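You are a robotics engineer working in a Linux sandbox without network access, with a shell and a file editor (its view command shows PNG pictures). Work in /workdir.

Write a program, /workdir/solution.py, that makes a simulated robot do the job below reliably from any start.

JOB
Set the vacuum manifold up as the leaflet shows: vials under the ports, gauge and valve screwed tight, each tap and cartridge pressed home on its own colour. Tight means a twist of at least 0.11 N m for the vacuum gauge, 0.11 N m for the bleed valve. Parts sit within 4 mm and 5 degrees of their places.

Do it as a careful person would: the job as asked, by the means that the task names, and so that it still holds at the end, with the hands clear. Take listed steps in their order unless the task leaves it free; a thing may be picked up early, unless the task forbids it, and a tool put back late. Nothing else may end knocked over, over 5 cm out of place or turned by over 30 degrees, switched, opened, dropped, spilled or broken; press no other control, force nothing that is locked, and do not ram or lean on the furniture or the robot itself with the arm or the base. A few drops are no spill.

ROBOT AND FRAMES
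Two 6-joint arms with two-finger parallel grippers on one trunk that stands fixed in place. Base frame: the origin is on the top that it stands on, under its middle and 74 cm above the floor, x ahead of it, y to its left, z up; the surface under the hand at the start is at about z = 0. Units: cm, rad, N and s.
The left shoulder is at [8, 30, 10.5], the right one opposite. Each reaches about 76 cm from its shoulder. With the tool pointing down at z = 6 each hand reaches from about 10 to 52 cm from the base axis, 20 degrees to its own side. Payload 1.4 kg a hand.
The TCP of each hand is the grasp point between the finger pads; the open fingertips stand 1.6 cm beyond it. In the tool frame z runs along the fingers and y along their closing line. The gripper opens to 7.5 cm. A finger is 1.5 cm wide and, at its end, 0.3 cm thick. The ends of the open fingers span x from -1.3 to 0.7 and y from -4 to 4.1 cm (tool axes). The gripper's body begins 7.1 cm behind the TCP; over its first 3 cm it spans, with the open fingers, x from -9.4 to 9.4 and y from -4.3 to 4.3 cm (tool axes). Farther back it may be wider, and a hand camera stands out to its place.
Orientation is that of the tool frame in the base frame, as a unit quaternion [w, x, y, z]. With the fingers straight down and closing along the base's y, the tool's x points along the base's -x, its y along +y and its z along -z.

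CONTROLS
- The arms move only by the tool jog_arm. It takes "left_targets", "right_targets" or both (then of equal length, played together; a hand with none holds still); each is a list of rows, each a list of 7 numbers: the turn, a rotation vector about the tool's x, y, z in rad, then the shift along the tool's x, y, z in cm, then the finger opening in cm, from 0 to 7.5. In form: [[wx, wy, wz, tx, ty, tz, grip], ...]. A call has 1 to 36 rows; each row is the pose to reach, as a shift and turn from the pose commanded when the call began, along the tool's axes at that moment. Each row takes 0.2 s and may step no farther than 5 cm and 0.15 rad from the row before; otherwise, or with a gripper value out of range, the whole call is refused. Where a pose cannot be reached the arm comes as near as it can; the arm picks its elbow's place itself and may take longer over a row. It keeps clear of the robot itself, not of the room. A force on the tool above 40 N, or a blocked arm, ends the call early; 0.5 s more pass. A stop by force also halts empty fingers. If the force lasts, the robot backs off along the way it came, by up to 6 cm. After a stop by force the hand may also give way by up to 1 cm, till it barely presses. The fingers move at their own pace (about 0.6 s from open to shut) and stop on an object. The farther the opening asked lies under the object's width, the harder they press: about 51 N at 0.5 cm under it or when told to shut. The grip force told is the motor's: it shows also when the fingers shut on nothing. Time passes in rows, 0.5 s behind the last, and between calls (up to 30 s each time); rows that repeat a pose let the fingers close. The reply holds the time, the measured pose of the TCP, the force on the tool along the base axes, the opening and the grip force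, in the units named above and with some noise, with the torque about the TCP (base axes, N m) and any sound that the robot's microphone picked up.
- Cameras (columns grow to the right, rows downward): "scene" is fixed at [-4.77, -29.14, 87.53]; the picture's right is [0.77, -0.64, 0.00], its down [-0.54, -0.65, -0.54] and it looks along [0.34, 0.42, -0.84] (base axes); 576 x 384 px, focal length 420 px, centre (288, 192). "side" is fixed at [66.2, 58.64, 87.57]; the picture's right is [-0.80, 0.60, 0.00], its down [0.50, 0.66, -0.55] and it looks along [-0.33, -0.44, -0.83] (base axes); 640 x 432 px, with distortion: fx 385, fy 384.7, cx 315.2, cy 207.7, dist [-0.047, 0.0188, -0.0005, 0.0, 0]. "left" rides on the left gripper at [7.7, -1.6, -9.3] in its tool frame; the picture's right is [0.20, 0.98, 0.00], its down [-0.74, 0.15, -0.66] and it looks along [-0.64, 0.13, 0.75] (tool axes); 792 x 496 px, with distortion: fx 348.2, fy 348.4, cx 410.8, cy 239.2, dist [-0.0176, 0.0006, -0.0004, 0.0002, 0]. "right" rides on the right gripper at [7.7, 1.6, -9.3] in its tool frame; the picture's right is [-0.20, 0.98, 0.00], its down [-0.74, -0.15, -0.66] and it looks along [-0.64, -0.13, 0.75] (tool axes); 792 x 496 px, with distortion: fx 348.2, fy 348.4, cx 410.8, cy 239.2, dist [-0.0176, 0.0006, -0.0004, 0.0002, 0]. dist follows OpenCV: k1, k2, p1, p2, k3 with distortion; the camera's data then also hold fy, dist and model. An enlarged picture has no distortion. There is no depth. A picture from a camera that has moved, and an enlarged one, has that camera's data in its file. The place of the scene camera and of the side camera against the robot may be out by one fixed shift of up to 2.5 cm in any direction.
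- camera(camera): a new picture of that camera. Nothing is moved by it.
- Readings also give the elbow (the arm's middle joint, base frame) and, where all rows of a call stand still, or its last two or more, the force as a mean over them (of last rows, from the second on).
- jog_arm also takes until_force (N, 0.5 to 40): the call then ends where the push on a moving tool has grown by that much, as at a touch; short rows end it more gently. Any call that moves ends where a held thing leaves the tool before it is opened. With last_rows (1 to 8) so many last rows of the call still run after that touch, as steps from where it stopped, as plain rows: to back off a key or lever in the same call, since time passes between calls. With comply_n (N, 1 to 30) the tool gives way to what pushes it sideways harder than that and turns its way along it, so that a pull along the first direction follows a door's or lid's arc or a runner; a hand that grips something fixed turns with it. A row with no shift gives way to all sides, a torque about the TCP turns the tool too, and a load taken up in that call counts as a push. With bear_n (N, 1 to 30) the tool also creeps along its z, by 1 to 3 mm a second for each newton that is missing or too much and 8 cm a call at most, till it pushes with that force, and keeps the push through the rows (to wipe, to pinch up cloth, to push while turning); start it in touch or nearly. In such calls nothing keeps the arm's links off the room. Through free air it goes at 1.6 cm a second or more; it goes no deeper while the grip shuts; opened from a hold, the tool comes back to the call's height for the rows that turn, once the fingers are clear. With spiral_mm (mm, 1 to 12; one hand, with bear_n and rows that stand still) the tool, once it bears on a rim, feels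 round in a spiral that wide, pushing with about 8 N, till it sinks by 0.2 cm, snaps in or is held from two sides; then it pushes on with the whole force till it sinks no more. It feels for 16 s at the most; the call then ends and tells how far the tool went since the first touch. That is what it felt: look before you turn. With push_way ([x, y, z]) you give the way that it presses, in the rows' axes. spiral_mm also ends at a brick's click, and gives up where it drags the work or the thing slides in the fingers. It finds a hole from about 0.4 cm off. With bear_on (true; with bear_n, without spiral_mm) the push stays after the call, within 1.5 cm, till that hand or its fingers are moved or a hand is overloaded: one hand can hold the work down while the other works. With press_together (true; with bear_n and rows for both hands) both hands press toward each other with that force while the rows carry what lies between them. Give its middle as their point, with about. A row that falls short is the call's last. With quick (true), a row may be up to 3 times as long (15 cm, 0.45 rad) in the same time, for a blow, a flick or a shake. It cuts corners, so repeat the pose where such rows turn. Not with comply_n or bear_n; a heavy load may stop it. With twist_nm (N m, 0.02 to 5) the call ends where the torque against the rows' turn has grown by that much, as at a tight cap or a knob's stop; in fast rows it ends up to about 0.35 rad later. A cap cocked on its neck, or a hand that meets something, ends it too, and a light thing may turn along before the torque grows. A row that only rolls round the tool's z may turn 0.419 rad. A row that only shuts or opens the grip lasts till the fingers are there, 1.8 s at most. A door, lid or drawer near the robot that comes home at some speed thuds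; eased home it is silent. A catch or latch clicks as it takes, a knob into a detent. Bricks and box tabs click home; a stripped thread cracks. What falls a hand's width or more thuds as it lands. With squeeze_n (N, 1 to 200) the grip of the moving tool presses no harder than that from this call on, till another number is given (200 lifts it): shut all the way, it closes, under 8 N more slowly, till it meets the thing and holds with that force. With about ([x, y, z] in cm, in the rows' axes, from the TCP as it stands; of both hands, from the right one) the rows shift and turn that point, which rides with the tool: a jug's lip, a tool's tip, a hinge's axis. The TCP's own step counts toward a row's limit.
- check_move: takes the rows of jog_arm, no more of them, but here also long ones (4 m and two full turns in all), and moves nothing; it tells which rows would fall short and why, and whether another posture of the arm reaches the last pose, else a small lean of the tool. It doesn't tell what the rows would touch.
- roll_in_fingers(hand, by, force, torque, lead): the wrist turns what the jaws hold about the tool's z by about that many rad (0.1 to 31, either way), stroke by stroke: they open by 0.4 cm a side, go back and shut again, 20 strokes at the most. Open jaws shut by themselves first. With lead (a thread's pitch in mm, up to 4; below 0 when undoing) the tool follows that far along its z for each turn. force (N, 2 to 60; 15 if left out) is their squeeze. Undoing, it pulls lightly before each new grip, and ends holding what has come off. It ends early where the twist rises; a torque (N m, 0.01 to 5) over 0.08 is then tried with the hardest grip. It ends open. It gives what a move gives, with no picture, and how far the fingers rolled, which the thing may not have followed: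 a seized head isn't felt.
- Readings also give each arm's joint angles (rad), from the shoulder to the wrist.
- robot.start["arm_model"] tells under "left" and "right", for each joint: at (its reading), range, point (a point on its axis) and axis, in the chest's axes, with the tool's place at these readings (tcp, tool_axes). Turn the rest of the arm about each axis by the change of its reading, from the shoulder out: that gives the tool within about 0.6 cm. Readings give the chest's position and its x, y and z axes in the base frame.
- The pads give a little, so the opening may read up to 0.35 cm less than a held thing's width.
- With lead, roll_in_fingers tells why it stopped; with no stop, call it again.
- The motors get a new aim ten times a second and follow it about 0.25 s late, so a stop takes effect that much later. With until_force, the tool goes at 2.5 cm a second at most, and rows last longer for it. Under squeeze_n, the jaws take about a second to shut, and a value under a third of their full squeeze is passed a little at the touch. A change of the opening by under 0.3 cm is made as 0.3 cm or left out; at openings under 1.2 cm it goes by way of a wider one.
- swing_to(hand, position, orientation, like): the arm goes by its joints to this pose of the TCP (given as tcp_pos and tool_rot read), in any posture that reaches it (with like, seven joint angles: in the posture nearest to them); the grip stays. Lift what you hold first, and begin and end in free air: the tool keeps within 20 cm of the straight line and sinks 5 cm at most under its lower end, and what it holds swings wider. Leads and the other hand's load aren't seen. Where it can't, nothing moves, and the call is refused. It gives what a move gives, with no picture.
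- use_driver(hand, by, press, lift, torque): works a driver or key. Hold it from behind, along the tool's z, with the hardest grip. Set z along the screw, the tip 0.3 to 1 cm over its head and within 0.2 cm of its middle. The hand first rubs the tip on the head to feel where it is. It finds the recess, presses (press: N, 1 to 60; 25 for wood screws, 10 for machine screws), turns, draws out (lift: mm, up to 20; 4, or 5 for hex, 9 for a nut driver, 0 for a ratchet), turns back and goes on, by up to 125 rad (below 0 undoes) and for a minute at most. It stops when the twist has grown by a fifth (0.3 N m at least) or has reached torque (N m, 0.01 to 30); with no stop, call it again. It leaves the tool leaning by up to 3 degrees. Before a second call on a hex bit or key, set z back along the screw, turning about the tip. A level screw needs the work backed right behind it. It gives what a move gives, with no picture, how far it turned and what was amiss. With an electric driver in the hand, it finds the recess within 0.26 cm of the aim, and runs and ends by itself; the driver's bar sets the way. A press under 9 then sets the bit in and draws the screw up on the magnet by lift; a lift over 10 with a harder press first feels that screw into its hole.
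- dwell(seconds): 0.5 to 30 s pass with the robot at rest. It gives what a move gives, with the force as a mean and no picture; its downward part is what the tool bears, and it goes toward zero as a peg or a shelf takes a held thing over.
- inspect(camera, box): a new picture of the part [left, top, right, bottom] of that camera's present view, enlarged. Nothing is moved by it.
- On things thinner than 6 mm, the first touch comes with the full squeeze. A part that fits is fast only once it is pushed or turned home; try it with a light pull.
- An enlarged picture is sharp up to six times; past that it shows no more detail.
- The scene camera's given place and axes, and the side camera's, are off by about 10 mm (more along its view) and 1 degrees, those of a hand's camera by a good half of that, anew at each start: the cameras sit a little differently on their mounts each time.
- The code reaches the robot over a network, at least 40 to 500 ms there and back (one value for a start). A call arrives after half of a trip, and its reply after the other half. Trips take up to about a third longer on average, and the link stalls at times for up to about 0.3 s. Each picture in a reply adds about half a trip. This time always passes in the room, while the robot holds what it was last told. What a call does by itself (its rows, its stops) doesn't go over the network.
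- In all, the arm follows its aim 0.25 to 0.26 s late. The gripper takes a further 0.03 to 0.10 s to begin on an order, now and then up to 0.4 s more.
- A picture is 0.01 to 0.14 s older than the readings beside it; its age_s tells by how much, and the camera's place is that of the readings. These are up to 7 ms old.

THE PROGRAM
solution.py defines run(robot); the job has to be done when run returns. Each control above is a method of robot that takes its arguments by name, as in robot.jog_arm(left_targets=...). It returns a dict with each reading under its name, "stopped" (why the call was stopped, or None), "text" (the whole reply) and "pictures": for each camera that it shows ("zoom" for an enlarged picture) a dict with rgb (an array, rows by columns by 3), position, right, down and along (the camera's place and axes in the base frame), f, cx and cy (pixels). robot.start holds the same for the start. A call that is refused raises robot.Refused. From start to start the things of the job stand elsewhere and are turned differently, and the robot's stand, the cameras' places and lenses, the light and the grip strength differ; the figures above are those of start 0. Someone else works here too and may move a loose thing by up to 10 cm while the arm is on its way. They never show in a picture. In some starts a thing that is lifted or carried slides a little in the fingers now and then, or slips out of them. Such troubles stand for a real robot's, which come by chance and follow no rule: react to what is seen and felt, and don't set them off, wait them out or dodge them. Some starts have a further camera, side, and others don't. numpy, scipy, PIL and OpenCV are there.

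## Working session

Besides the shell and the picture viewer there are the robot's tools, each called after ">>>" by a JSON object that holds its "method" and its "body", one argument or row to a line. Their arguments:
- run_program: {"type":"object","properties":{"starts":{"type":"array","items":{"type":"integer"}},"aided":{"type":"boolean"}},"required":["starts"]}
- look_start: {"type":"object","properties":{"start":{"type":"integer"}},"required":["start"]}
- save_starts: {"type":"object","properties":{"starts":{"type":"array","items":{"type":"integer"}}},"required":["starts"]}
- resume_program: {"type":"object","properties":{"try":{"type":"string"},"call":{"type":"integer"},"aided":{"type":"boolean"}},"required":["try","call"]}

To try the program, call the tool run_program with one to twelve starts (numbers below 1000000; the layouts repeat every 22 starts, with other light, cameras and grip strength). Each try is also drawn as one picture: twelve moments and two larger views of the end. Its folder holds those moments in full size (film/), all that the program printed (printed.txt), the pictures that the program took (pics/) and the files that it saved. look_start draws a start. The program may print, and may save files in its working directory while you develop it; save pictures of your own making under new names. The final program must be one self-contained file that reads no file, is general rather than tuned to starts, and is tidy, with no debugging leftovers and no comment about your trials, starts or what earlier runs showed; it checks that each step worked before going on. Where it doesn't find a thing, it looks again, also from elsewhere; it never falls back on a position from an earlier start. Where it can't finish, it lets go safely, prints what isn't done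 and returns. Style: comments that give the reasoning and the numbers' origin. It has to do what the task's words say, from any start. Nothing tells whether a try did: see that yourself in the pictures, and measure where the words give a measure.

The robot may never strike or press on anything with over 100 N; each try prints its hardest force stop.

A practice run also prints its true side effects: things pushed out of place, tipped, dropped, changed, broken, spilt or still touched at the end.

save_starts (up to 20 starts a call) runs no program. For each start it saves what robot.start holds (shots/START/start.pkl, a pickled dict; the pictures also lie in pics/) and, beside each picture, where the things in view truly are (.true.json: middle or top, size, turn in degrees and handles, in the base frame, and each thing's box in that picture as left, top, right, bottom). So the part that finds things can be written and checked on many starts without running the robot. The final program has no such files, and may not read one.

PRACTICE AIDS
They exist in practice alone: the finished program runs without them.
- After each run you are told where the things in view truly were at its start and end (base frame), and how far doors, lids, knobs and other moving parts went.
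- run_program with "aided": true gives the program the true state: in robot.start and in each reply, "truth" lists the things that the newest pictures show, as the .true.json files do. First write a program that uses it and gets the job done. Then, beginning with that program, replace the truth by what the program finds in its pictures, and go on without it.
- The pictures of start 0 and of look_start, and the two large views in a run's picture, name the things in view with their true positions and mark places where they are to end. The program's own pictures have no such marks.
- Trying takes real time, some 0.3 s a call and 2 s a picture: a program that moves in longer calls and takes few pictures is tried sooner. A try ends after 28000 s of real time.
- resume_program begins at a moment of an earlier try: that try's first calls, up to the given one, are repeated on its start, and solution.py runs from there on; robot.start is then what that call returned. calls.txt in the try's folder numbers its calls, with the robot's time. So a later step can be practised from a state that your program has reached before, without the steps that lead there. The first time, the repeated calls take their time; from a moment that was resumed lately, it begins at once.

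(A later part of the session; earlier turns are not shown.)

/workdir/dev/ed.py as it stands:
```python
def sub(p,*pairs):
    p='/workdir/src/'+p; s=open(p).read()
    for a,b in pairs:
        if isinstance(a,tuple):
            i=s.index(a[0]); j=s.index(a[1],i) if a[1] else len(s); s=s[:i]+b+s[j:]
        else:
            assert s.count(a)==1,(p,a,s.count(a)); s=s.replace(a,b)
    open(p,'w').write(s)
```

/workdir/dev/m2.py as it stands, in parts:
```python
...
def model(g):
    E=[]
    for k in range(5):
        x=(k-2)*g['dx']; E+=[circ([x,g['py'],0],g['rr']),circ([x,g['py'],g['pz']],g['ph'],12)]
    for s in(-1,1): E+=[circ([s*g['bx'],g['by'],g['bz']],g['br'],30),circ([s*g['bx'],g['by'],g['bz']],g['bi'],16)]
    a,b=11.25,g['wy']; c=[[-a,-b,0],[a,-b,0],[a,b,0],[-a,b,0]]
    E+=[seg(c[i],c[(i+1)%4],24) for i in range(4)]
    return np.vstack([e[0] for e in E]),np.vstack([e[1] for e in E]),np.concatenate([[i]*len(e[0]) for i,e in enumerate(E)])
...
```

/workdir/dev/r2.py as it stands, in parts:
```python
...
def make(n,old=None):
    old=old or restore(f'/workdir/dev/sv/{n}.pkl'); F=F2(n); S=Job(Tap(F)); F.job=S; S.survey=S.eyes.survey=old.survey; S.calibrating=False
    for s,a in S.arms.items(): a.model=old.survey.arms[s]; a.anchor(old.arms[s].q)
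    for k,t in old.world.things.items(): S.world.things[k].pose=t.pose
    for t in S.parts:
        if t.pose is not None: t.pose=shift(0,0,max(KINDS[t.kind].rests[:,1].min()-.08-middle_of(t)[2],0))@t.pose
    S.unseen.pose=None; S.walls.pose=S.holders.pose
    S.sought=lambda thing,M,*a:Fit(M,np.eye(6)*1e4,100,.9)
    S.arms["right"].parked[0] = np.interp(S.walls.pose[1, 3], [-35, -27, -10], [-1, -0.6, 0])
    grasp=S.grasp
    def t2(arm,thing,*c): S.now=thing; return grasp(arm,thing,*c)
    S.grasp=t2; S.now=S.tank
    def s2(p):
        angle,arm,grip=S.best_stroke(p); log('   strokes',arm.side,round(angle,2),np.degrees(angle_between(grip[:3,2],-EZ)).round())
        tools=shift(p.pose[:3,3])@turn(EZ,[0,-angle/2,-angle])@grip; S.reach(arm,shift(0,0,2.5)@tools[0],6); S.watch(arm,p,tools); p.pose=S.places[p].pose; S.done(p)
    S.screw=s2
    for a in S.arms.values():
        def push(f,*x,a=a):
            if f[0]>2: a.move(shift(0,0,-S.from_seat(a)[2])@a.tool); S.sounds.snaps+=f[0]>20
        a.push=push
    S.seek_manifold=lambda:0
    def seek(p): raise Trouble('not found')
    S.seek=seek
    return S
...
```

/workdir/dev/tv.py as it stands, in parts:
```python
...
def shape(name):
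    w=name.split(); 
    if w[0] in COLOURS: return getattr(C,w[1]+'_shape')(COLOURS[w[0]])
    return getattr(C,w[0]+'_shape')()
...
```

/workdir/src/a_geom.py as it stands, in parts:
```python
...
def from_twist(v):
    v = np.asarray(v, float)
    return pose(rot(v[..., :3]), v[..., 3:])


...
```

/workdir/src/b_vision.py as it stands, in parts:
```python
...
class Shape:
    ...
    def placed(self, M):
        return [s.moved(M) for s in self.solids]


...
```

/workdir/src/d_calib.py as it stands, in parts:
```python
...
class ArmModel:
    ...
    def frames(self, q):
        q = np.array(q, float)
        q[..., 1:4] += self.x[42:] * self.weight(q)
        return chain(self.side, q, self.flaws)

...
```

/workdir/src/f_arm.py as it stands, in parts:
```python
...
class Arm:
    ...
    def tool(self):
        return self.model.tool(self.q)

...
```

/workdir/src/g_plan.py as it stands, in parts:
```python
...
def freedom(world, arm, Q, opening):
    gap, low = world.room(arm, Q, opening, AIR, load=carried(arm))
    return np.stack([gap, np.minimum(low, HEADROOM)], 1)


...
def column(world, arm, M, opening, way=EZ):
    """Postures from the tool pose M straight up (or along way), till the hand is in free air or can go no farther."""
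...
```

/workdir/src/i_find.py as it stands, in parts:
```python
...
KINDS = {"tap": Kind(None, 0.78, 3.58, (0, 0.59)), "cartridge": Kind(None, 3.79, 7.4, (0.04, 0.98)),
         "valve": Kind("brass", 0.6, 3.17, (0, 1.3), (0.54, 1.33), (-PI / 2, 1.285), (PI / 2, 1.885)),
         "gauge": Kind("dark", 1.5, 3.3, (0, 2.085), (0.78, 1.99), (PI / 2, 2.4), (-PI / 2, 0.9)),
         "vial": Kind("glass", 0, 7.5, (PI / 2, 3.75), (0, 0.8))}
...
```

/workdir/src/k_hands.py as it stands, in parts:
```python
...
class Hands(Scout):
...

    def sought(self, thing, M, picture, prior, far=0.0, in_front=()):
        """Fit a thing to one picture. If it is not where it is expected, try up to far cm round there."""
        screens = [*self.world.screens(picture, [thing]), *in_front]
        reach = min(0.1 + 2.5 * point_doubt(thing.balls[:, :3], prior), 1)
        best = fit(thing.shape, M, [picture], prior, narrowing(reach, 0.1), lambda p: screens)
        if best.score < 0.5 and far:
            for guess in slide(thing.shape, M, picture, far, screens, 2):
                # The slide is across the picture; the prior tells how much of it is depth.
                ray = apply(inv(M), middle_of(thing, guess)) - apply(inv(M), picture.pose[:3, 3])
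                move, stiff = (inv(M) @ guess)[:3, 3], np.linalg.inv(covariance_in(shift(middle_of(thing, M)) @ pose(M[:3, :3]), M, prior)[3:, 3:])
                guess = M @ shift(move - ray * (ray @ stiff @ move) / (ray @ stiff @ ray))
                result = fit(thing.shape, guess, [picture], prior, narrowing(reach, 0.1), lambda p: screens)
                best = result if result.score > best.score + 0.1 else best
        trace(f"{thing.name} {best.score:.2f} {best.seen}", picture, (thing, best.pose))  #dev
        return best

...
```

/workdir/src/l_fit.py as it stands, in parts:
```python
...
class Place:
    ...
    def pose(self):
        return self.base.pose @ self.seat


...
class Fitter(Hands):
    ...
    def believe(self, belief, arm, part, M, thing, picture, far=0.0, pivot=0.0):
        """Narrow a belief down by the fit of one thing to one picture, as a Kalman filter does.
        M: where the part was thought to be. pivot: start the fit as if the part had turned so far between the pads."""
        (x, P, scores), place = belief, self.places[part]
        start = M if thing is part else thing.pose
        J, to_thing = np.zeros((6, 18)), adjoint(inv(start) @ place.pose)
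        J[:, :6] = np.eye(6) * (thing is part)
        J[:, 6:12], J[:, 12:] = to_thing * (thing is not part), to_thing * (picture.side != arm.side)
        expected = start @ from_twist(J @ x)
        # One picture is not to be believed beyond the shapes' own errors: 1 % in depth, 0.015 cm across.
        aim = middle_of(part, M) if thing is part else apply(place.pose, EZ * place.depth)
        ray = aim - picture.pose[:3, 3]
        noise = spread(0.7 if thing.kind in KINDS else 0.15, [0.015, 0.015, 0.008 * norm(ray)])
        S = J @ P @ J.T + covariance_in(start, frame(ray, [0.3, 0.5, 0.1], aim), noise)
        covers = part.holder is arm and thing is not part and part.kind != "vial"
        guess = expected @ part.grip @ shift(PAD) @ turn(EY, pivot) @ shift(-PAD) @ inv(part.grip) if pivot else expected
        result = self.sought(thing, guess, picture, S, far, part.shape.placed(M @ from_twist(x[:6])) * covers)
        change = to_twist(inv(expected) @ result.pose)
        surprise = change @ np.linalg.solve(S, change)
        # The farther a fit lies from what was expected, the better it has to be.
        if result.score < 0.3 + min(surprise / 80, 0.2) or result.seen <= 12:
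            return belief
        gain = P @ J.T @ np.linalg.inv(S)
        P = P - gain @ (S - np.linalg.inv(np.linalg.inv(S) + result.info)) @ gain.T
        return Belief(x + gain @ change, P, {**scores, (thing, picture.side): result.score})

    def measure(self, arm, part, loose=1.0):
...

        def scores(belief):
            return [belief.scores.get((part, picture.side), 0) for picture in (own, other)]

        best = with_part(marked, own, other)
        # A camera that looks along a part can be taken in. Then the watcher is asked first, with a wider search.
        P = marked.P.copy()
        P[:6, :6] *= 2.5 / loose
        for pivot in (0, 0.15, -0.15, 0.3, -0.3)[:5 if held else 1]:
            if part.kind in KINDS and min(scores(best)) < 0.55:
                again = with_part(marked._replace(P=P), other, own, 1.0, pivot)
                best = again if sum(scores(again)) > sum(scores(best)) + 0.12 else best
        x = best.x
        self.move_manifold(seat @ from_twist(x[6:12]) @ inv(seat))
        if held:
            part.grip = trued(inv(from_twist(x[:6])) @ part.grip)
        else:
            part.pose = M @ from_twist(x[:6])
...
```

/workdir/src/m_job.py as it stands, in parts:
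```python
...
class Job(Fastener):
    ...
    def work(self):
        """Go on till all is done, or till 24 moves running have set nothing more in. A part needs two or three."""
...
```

View /workdir/v/a.png

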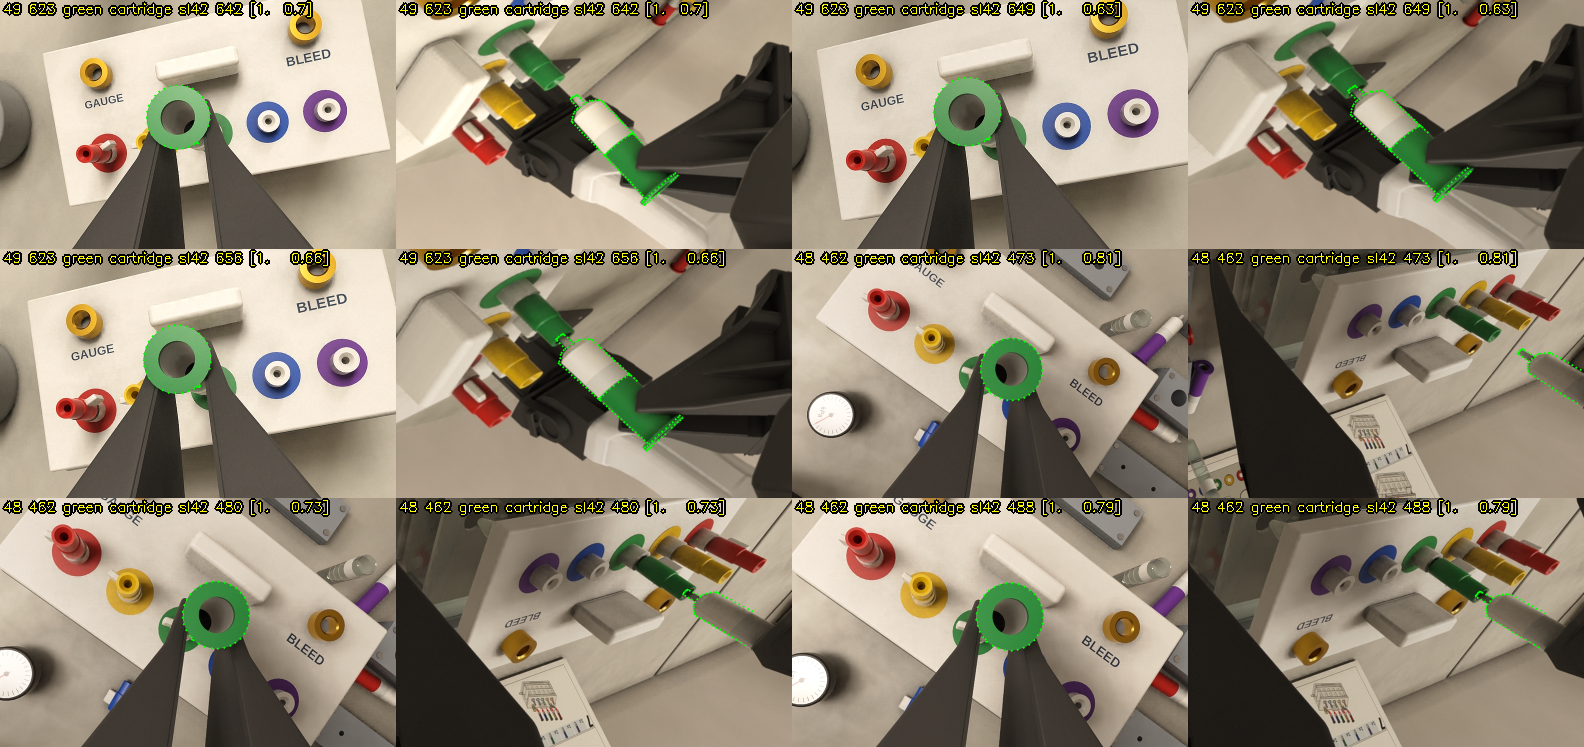

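```bash
cd /workdir/dev; python - <<'E'
import sys; sys.path.insert(0,'/workdir/dev')
from ed import sub
sub('k_hands.py',('''prior, far=0.0, in_front=()):
        """Fit a thing to one picture. If it is not where it is expected, try up to far cm round there."""''','''prior, far=0.0, enough=0.5, in_front=()):
        """Fit a thing to one picture. If it does not score enough where it is expected, try up to far cm round there."""'''),
('if best.score < 0.5 and far:','if best.score < enough and far:'))
sub('l_fit.py',('''S, far, part.shape.placed(M @ from_twist(x[:6])) * covers)''','''S, far, 0.8 if thing is part else 0.5,
                             part.shape.placed(M @ from_twist(x[:6])) * covers)'''),
('''        for pivot in (0, 0.15, -0.15, 0.3, -0.3)[:5 if held else 1]:
            if part.kind in KINDS and min(scores(best)) < 0.55:''','''        for pivot, enough in ((0, 0.8), (0.15, 0.6), (-0.15, 0.6), (0.3, 0.5), (-0.3, 0.5))[:5 if held else 1]:
            if part.kind in KINDS and min(scores(best)) < enough:'''))
E
python m1.py 015 cartridge,tap 2>&1 | awk '/49 623|55 172|48 462|^2/'; python - <<'E'
from r2 import *
import g_plan
S=make(11); STATE['until']=345
S.work(); a=S.arms['right']; print(a.q,a.tool[:3,3],a.parked,S.arms['left'].q)
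F=a.model.frames(a.q); print([f[:3,3].round(0) for f in F])
up=column(S.world,a,a.tool,a.opening); print(len(up),freedom(S.world,a,up,a.opening).T, freedom(S.world,a,a.parked[None],a.opening))
print(S.walls.pose[:3,3])
E
```

```text
48 462 green cartridge sl42 473 old 1.00 0.82 new 1.00 0.81 [ 0.05 -0.03  2.45] [-0.16 -0.08  2.58] [-0.7  0.4] [1.  0.8] 0.1s
48 462 green cartridge sl42 480 old 1.00 0.77 new 1.00 0.73 [ 0.41 -0.1   0.73] [ 0.21 -0.16  0.87] [-1.4  1.6] [0.2 2.1] 0.2s
48 462 green cartridge sl42 488 old 1.00 0.75 new 1.00 0.79 [ 0.41 -0.09  0.72] [ 0.18 -0.16  0.86] [-2.8  1.3] [-1.   1.9] 0.1s
55 172 yellow tap sl42 182 old 0.48 0.51 new 0.65 0.98 [-0.07 -0.12  1.88] [-0.22 -0.12  1.2 ] [-0.6 -0.4] [4.  0.6] 0.2s
55 172 yellow tap sl42 186 old 0.38 0.56 new 0.65 0.98 [0.14 0.13 0.66] [-0.07  0.01  0.08] [-1.3 -0.5] [4.4 1.8] 0.1s
55 172 yellow tap sl42 190 old 0.32 0.61 new 0.61 0.98 [0.11 0.16 0.65] [-0.01  0.03  0.08] [-3.  -1.2] [1.5 0.7] 0.1s
205 [0.92 0.82 0.92 0.84] shift [0.01 0.11]
[2 t0 c2 p0] EFFORT 13.1 [(np.float64(7.4), 'left', array([ 3.59,  0.23, -0.  ]))]
[5 t7 c2 p0]    close on [ 0.04 -0.   -0.04] [ 0.04 -0.   -0.04] spare 1.35
[6 t8 c2 p0]    opening 0.7 want 0.7
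[8 t12 c2 p0]    drawn [3.21 0.21 1.04] [-0.4  0.   0.4] 0.7
[9 t13 c2 p0]    drawn [3.56 0.23 1.04] [-0.4  0.   0.4] 0.7
[12 t17 c2 p0] PLAN rack 3.4
[15 t24 c2 p1] take rack left slant 20 width 1.1 open 2.9 askew 0 score 0.9 100 moved [0. 0. 0.] at [42.28 49.77  3.99]
[15 t24 c2 p1]    paint None
[17 t28 c2 p1]    close on [ 0.01 -0.   -0.05] [ 0.01 -0.   -0.05] spare 0.9
[18 t29 c2 p1]    opening 1.1 want 1.1
[20 t31 c2 p2]    in hand 0.9 100 [ 0.  0. -0.  0. -0.  0.] opening 1.1
[22 t42 c2 p2]    post right  471 37 worth 0.75 far 32 up 0.49
[23 t42 c2 p3]    in hand 0.9 100 [-0. -0. -0.  0. -0.  0.] opening 1.1
[25 t42 c2 p5]    measure part [0.9 0.9] tank [0.9 0.9] grip [0. 0. 0. 0. 0. 0.] base [0. 0. 0. 0. 0. 0.] cam [0. 0. 0. 0. 0. 0.] 
        offset [ 0.02  0.01 10.49] tilt [0.1 0.2] yaw 0.0
[28 t48 c2 p6]    in hand 0.9 100 [0. 0. 0. 0. 0. 0.] opening 1.1
[28 t48 c2 p6]    dip [10.3  4.8] reach 0.12 corners [-1.07 -1.07 -1.07 -1.07] at [0.18 0.48] 0.1 force [-0.4  0.   0.4]
[29 t50 c2 p6]    sink 5.73 [ 0.03 -0.01  5.74] force [-0.4  0.   0.4]
[30 t52 c2 p6]    sink 3.24 [0.   0.   3.25] force [-0.4  0.   0.4]
[31 t53 c2 p6]    sink 0.75 [-0.01 -0.01  0.78] force [-0.4  0.   0.4]
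[32 t54 c2 p6]    sink 0 [-0.04 -0.04 -0.16] force [-0.4  0.   0.4]
[36 t57 c2 p8]    measure part [0.9 0.9] tank [0.9 0.9] grip [0. 0. 0. 0. 0. 0.] base [0. 0. 0. 0. 0. 0.] cam [0. 0. 0. 0. 0. 0.] 
        offset [0. 0. 0.] tilt [-0. -0.] yaw -0.0
[36 t57 c2 p8] SET rack
[36 t57 c2 p8] PLAN vial 1 2.0
[38 t63 c3 p9] take vial 1 right slant 30 width 1.6 open 3.4 askew 0 score 0.9 100 moved [0. 0. 0.] at [ 32.98 -28.68   3.89]
[38 t63 c3 p9]    paint None
[40 t65 c3 p9]    close on [ 0.01 -0.   -0.03] [ 0.01 -0.   -0.03] spare 0.9
[41 t66 c3 p9]    opening 1.6 want 1.6
[43 t68 c3 p10]    in hand 0.9 100 [ 0. -0. -0.  0.  0. -0.] opening 1.6
[46 t86 c3 p10]    post left  136 5 worth 0.53 far 37 up 0.42
[47 t86 c3 p11]    in hand 0.9 100 [-0.  0. -0. -0. -0. -0.] opening 1.6
[50 t88 c3 p13]    measure part [0.9 0.9] rack [0.9 0.9] grip [0. 0. 0. 0. 0. 0.] base [0. 0. 0. 0. 0. 0.] cam [0. 0. 0. 0. 0. 0.] 
        offset [-0.01  0.    5.52] tilt [ 0.1 -0. ] yaw -103.2
[51 t90 c3 p13]    peck 0 start [-0.   -0.01 -0.05] left [0.  0.  2.7] force [0.5 0.1 0.8]
[52 t91 c3 p13]    sink 1.3 [ 0.   -0.    1.31] force [0.5 0.1 0.8]
[53 t92 c3 p13]    down [ 0.02 -0.01  0.33] force [0.5 0.1 0.8]
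[57 t95 c3 p15]    measure part [0.9 0.9] rack [0.9 0.9] grip [0. 0. 0. 0. 0. 0.] base [0. 0. 0. 0. 0. 0.] cam [0. 0. 0. 0. 0. 0.] 
        offset [-0.  0.  0.] tilt [-0.  0.] yaw -103.2
[57 t95 c3 p15] SET vial 1
[57 t95 c3 p15] PLAN vial 2 1.6
[60 t104 c3 p16] take vial 2 left slant 30 width 1.6 open 3.4 askew 0 score 0.9 100 moved [0. 0. 0.] at [51.09 19.01  3.77]
[60 t104 c3 p16]    paint None
[62 t107 c3 p16]    close on [-0.   -0.01 -0.07] [-0.   -0.01 -0.07] spare 0.9
[63 t108 c3 p16]    opening 1.6 want 1.6
[65 t110 c3 p17]    in hand 0.9 100 [-0.  0. -0.  0. -0.  0.] opening 1.6
[67 t118 c3 p17]    post right  367 63 worth 1.16 far 28 up 0.37
[68 t118 c3 p18]    in hand 0.9 100 [-0. -0. -0.  0. -0.  0.] opening 1.6
[71 t120 c3 p20]    measure part [0.9 0.9] rack [0.9 0.9] grip [0. 0. 0. 0. 0. 0.] base [0. 0. 0. 0. 0. 0.] cam [0. 0. 0. 0. 0. 0.] 
        offset [0.38 0.43 5.45] tilt [-0.7 -0.8] yaw -27.3
[74 t120 c3 p22]    measure part [0.9 0.9] rack [0.9 0.9] grip [0. 0. 0. 0. 0. 0.] base [0. 0. 0. 0. 0. 0.] cam [0. 0. 0. 0. 0. 0.] 
        offset [0.13 0.14 5.54] tilt [-0.2 -0.2] yaw -27.3
[76 t123 c3 p22]    peck 0 start [ 0.02 -0.01  0.15] left [0.07 0.07 2.67] force [-0.4  0.   0.4]
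[77 t125 c3 p22]    sink 1.3 [0.07 0.07 1.27] force [-0.4  0.   0.4]
[78 t126 c3 p22]    down [0.06 0.06 0.25] force [-0.4  0.   0.4]
[82 t129 c3 p24]    measure part [0.9 0.9] rack [0.9 0.9] grip [0. 0. 0. 0. 0. 0.] base [0. 0. 0. 0. 0. 0.] cam [0. 0. 0. 0. 0. 0.] 
        offset [0. 0. 0.] tilt [-0. -0.] yaw -27.3
[82 t129 c3 p24] SET vial 2
[82 t129 c4 p24] PLAN vial 3 4.5
[84 t133 c4 p25] take vial 3 right slant 42 width 1.6 open 3.4 askew 0 score 0.9 100 moved [0. 0. 0.] at [ 62.12 -10.39   3.92]
[84 t133 c4 p25]    paint None
[86 t136 c4 p25]    close on [-0.   -0.   -0.09] [-0.   -0.   -0.09] spare 0.9
[87 t137 c4 p25]    opening 1.6 want 1.6
[89 t138 c4 p26]    in hand 0.9 100 [-0. -0.  0.  0.  0.  0.] opening 1.6
[91 t148 c4 p26]    post left stays 95 1 worth 0.0 far 37 up 0.77
[92 t148 c4 p27]    in hand 0.9 100 [ 0. -0.  0.  0.  0. -0.] opening 1.6
[95 t150 c4 p29]    measure part [0.9 0.9] rack [0.9 0.9] grip [0. 0. 0. 0. 0. 0.] base [0. 0. 0. 0. 0. 0.] cam [0. 0. 0. 0. 0. 0.] 
        offset [0.   0.   5.58] tilt [-0.  0.] yaw -143.5
[96 t152 c4 p29]    peck 0 start [-0.   -0.    0.01] left [ 0.   -0.    2.71] force [0.5 0.1 0.8]
[97 t154 c4 p29]    sink 1.3 [ 0.01 -0.    1.35] force [0.5 0.1 0.8]
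[98 t155 c4 p29]    down [ 0.01 -0.    0.28] force [0.5 0.1 0.8]
[102 t158 c4 p31]    measure part [0.9 0.9] rack [0.9 0.9] grip [0. 0. 0. 0. 0. 0.] base [0. 0. 0. 0. 0. 0.] cam [0. 0. 0. 0. 0. 0.] 
        offset [0. 0. 0.] tilt [-0.  0.] yaw -143.5
[102 t158 c4 p31] SET vial 3
[102 t158 c4 p31] PLAN vial 4 2.3
[105 t171 c4 p32] take vial 4 left slant 30 width 1.6 open 3.4 askew 0 score 0.9 100 moved [0. 0. 0.] at [ 34.1  -17.4    3.83]
[105 t171 c4 p32]    paint None
[108 t175 c4 p32]    close on [ 0.    0.01 -0.12] [ 0.    0.01 -0.11] spare 0.9
[109 t176 c4 p32]    opening 1.6 want 1.6
[111 t178 c4 p33]    in hand 0.9 100 [-0. -0. -0.  0. -0. -0.] opening 1.6
[113 t187 c4 p33]    post right  458 103 worth 1.0 far 31 up 0.45
[114 t187 c4 p34]    in hand 0.9 100 [ 0. -0.  0.  0. -0.  0.] opening 1.6
[117 t189 c4 p36]    measure part [0.9 0.9] rack [0.9 0.9] grip [0. 0. 0. 0. 0. 0.] base [0. 0. 0. 0. 0. 0.] cam [0. 0. 0. 0. 0. 0.] 
        offset [ 0.01 -0.    5.58] tilt [0. 0.] yaw -118.3
[118 t191 c4 p36]    peck 0 start [0.   0.01 0.01] left [ 0.01 -0.01  2.71] force [-0.4  0.   0.4]
[119 t193 c4 p36]    sink 1.3 [ 0.02 -0.01  1.31] force [-0.4  0.   0.4]
[120 t194 c4 p36]    down [ 0.01 -0.01  0.26] force [-0.4  0.   0.4]
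[124 t197 c4 p38]    measure part [0.9 0.9] rack [0.9 0.9] grip [0. 0. 0. 0. 0. 0.] base [0. 0. 0. 0. 0. 0.] cam [0. 0. 0. 0. 0. 0.] 
        offset [ 0. -0.  0.] tilt [-0. -0.] yaw -118.3
[124 t197 c4 p38] SET vial 4
[124 t197 c5 p38] PLAN vial 5 1.6
[128 t206 c5 p39] take vial 5 left slant 30 width 1.6 open 3.4 askew 0 score 0.9 100 moved [0. 0. 0.] at [38.21  5.61  3.8 ]
[128 t206 c5 p39]    paint None
[130 t210 c5 p39]    close on [ 0.02  0.01 -0.05] [ 0.02  0.01 -0.05] spare 0.9
[131 t210 c5 p39]    opening 1.6 want 1.6
[133 t212 c5 p40]    in hand 0.9 100 [ 0. -0.  0.  0. -0.  0.] opening 1.6
[135 t221 c5 p40]    post right  473 97 worth 1.1 far 28 up 0.31
[136 t221 c5 p41]    in hand 0.9 100 [ 0. -0.  0.  0. -0.  0.] opening 1.6
[139 t222 c5 p43]    measure part [0.9 0.9] rack [0.9 0.9] grip [0. 0. 0. 0. 0. 0.] base [0. 0. 0. 0. 0. 0.] cam [0. 0. 0. 0. 0. 0.] 
        offset [-0.01 -0.    5.57] tilt [0. 0.] yaw -153.6
[140 t225 c5 p43]    peck 0 start [ 0.   -0.01  0.  ] left [-0.01 -0.    2.7 ] force [-0.4  0.   0.4]
[141 t226 c5 p43]    sink 1.3 [-0.01 -0.    1.3 ] force [-0.4  0.   0.4]
[142 t227 c5 p43]    down [-0.01 -0.    0.26] force [-0.4  0.   0.4]
[146 t230 c5 p45]    measure part [0.9 0.9] rack [0.9 0.9] grip [0. 0. 0. 0. 0. 0.] base [0. 0. 0. 0. 0. 0.] cam [0. 0. 0. 0. 0. 0.] 
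        offset [ 0. -0. -0.] tilt [0. 0.] yaw -153.6
[146 t230 c5 p45] SET vial 5
[146 t230 c5 p45] PLAN cover 3.1
[149 t236 c5 p46] take cover left slant 0 width 1.1 open 1.9 askew 0 score 0.9 100 moved [0. 0. 0.] at [12.63 51.15  3.97]
[149 t236 c5 p46]    paint None
[151 t240 c5 p46]    close on [ 0.02  0.   -0.04] [ 0.02  0.   -0.04] spare 0.4
[152 t241 c5 p46]    opening 1.1 want 1.1
[154 t242 c5 p47]    in hand 0.9 100 [-0.  0.  0.  0. -0.  0.] opening 1.1
[157 t257 c6 p47]    post right  464 38 worth 0.54 far 34 up 0.54
[158 t257 c6 p48]    in hand 0.9 100 [ 0.  0. -0.  0.  0. -0.] opening 1.1
[161 t258 c6 p50]    measure part [0.9 0.9] tank [0.9 0.9] rack [0.9 0.9] grip [0. 0. 0. 0. 0. 0.] base [0. 0. 0. 0. 0. 0.] cam [0. 0. 0. 0. 0. 0.] 
        offset [-0.32  0.16  3.47] tilt [ 0.8 -0.5] yaw 0.0
[164 t264 c6 p51]    in hand 0.9 100 [ 0.  0. -0. -0. -0. -0.] opening 1.1
[164 t264 c6 p51]    dip [10.3  4.8] reach 0.15 corners [-1.02 -0.98 -0.96 -0.92] at [0.26 0.59] 0.1 force [-0.4  0.   0.4]
[165 t265 c6 p51]    sink 0 [-0.   -0.01 -0.17] force [-0.4  0.   0.4]
[169 t268 c6 p53]    measure part [0.9 0.9] tank [0.9 0.9] rack [0.9 0.9] grip [0. 0. 0. 0. 0. 0.] base [0. 0. 0. 0. 0. 0.] cam [0. 0. 0. 0. 0. 0.] 
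        offset [ 0.  0. -0.] tilt [ 0. -0.] yaw 0.0
[169 t268 c6 p53] SET cover
[169 t268 c6 p53] PLAN gauge 2.0
[172 t280 c6 p54] take gauge right slant 30 width 4.17 open 5.4 askew 0 score 0.9 100 moved [0. 0. 0.] at [30.37  8.51  2.33]
[172 t280 c6 p54]    paint None
[174 t283 c6 p54]    close on [ 0.01  0.01 -0.02] [ 0.01  0.01 -0.02] spare 0.6
[175 t284 c6 p54]    opening 4.17 want 4.17
[177 t286 c6 p55]    in hand 0.9 100 [ 0. -0. -0. -0. -0. -0.] opening 4.17
[178 t292 c6 p55]    post left stays 80 2 worth 0.0 far 35 up 0.61
[180 t292 c6 p57]    measure part [0.9 0.9] cover [0.9 0.9] grip [0. 0. 0. 0. 0. 0.] base [0. 0. 0. 0. 0. 0.] cam [0. 0. 0. 0. 0. 0.] 
        offset [-0.02  0.01  2.04] tilt [ 0.1 -0. ] yaw -72.8
[181 t294 c6 p57]    peck 0 start [-0.01 -0.02  0.08] left [-0.01  0.   -0.29] force [0.5 0.1 0.8]
[183 t294 c6 p59]    measure part [0.9 0.9] cover [0.9 0.9] grip [0. 0. 0. 0. 0. 0.] base [0. 0. 0. 0. 0. 0.] cam [0. 0. 0. 0. 0. 0.] 
        offset [-0.01  0.   -0.29] tilt [ 0. -0.] yaw -72.8
[184 t295 c6 p59]    turned 0.30000000000000004 [-0.    0.   -1.06] [0.5 0.1 0.8]
[186 t298 c6 p59]    strokes left 3.12 0.0
[189 t313 c6 p59]    post right  394 26 worth 0.71 far 37 up 0.39
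[189 t313 c6 p59] SET gauge
[189 t313 c6 p59] PLAN valve 21.4
[192 t322 c6 p60] take valve right slant 105 width 1.5 open 2.7 askew 17 score 0.9 100 moved [0. 0. 0.] at [51.66 -1.32  1.21]
[192 t322 c6 p60]    paint None
[194 t325 c6 p60]    close on [-0.01 -0.   -0.07] [-0.01 -0.   -0.07] spare 0.6
[195 t326 c6 p60]    opening 1.5 want 1.5
[197 t328 c6 p61]    in hand 0.9 100 [-0. -0.  0.  0. -0. -0.] opening 1.5
[197 t328 c7 p61] stage valve 47 cost 6.8 [11.5  -7.91  1.33] slope 0.51
[198 t333 c11 p61] TROUBLE no free way for the right arm
[198 t333 c12 p61] stage valve 48 cost 6.9 [  9.   -12.91   1.33] slope 0.51
[198 t333 c16 p61] TROUBLE no free way for the right arm
[198 t333 c17 p61] stage valve 48 cost 6.9 [ 11.5  -10.41   1.33] slope 0.51
[201 t345 c18 p62]    in hand 0.9 100 [ 0. -0. -0. -0. -0. -0.] opening 1.5
[ 2.06 -0.27  2.56  0.93  0.58 -1.35] [ 10.07 -10.85   5.  ] [ 0.   -0.45  1.4   1.2   0.    0.  ] [ 1.25 -0.45  1.4   1.2   0.   -0.  ]
[array([  6., -30.,  10.]), array([  5., -28.,  10.]), array([  8., -34.,  36.]), array([ -3., -15.,  24.]), array([ -2., -15.,  16.]), array([ -2., -15.,  16.]), array([ 10., -11.,   5.])]
2 [[0.27 0.19]
 [3.37 4.07]] [[1.5 9.5]]
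[38.57 -6.41 -0.  ]
```

```bash
cd /workdir; ls; wc -l src/*.py
```

```text
dev
dump.py
dump2.py
old
pics
runs
shots
solution.py
src
start0
tools_montage.py
v
   198 src/a_geom.py
   338 src/b_vision.py
   210 src/c_shapes.py
   165 src/d_calib.py
   168 src/e_world.py
   241 src/f_arm.py
   264 src/g_plan.py
   157 src/h_eyes.py
   353 src/i_find.py
   291 src/j_survey.py
   222 src/k_hands.py
   277 src/l_fit.py
   594 src/m_job.py
  3478 total
```

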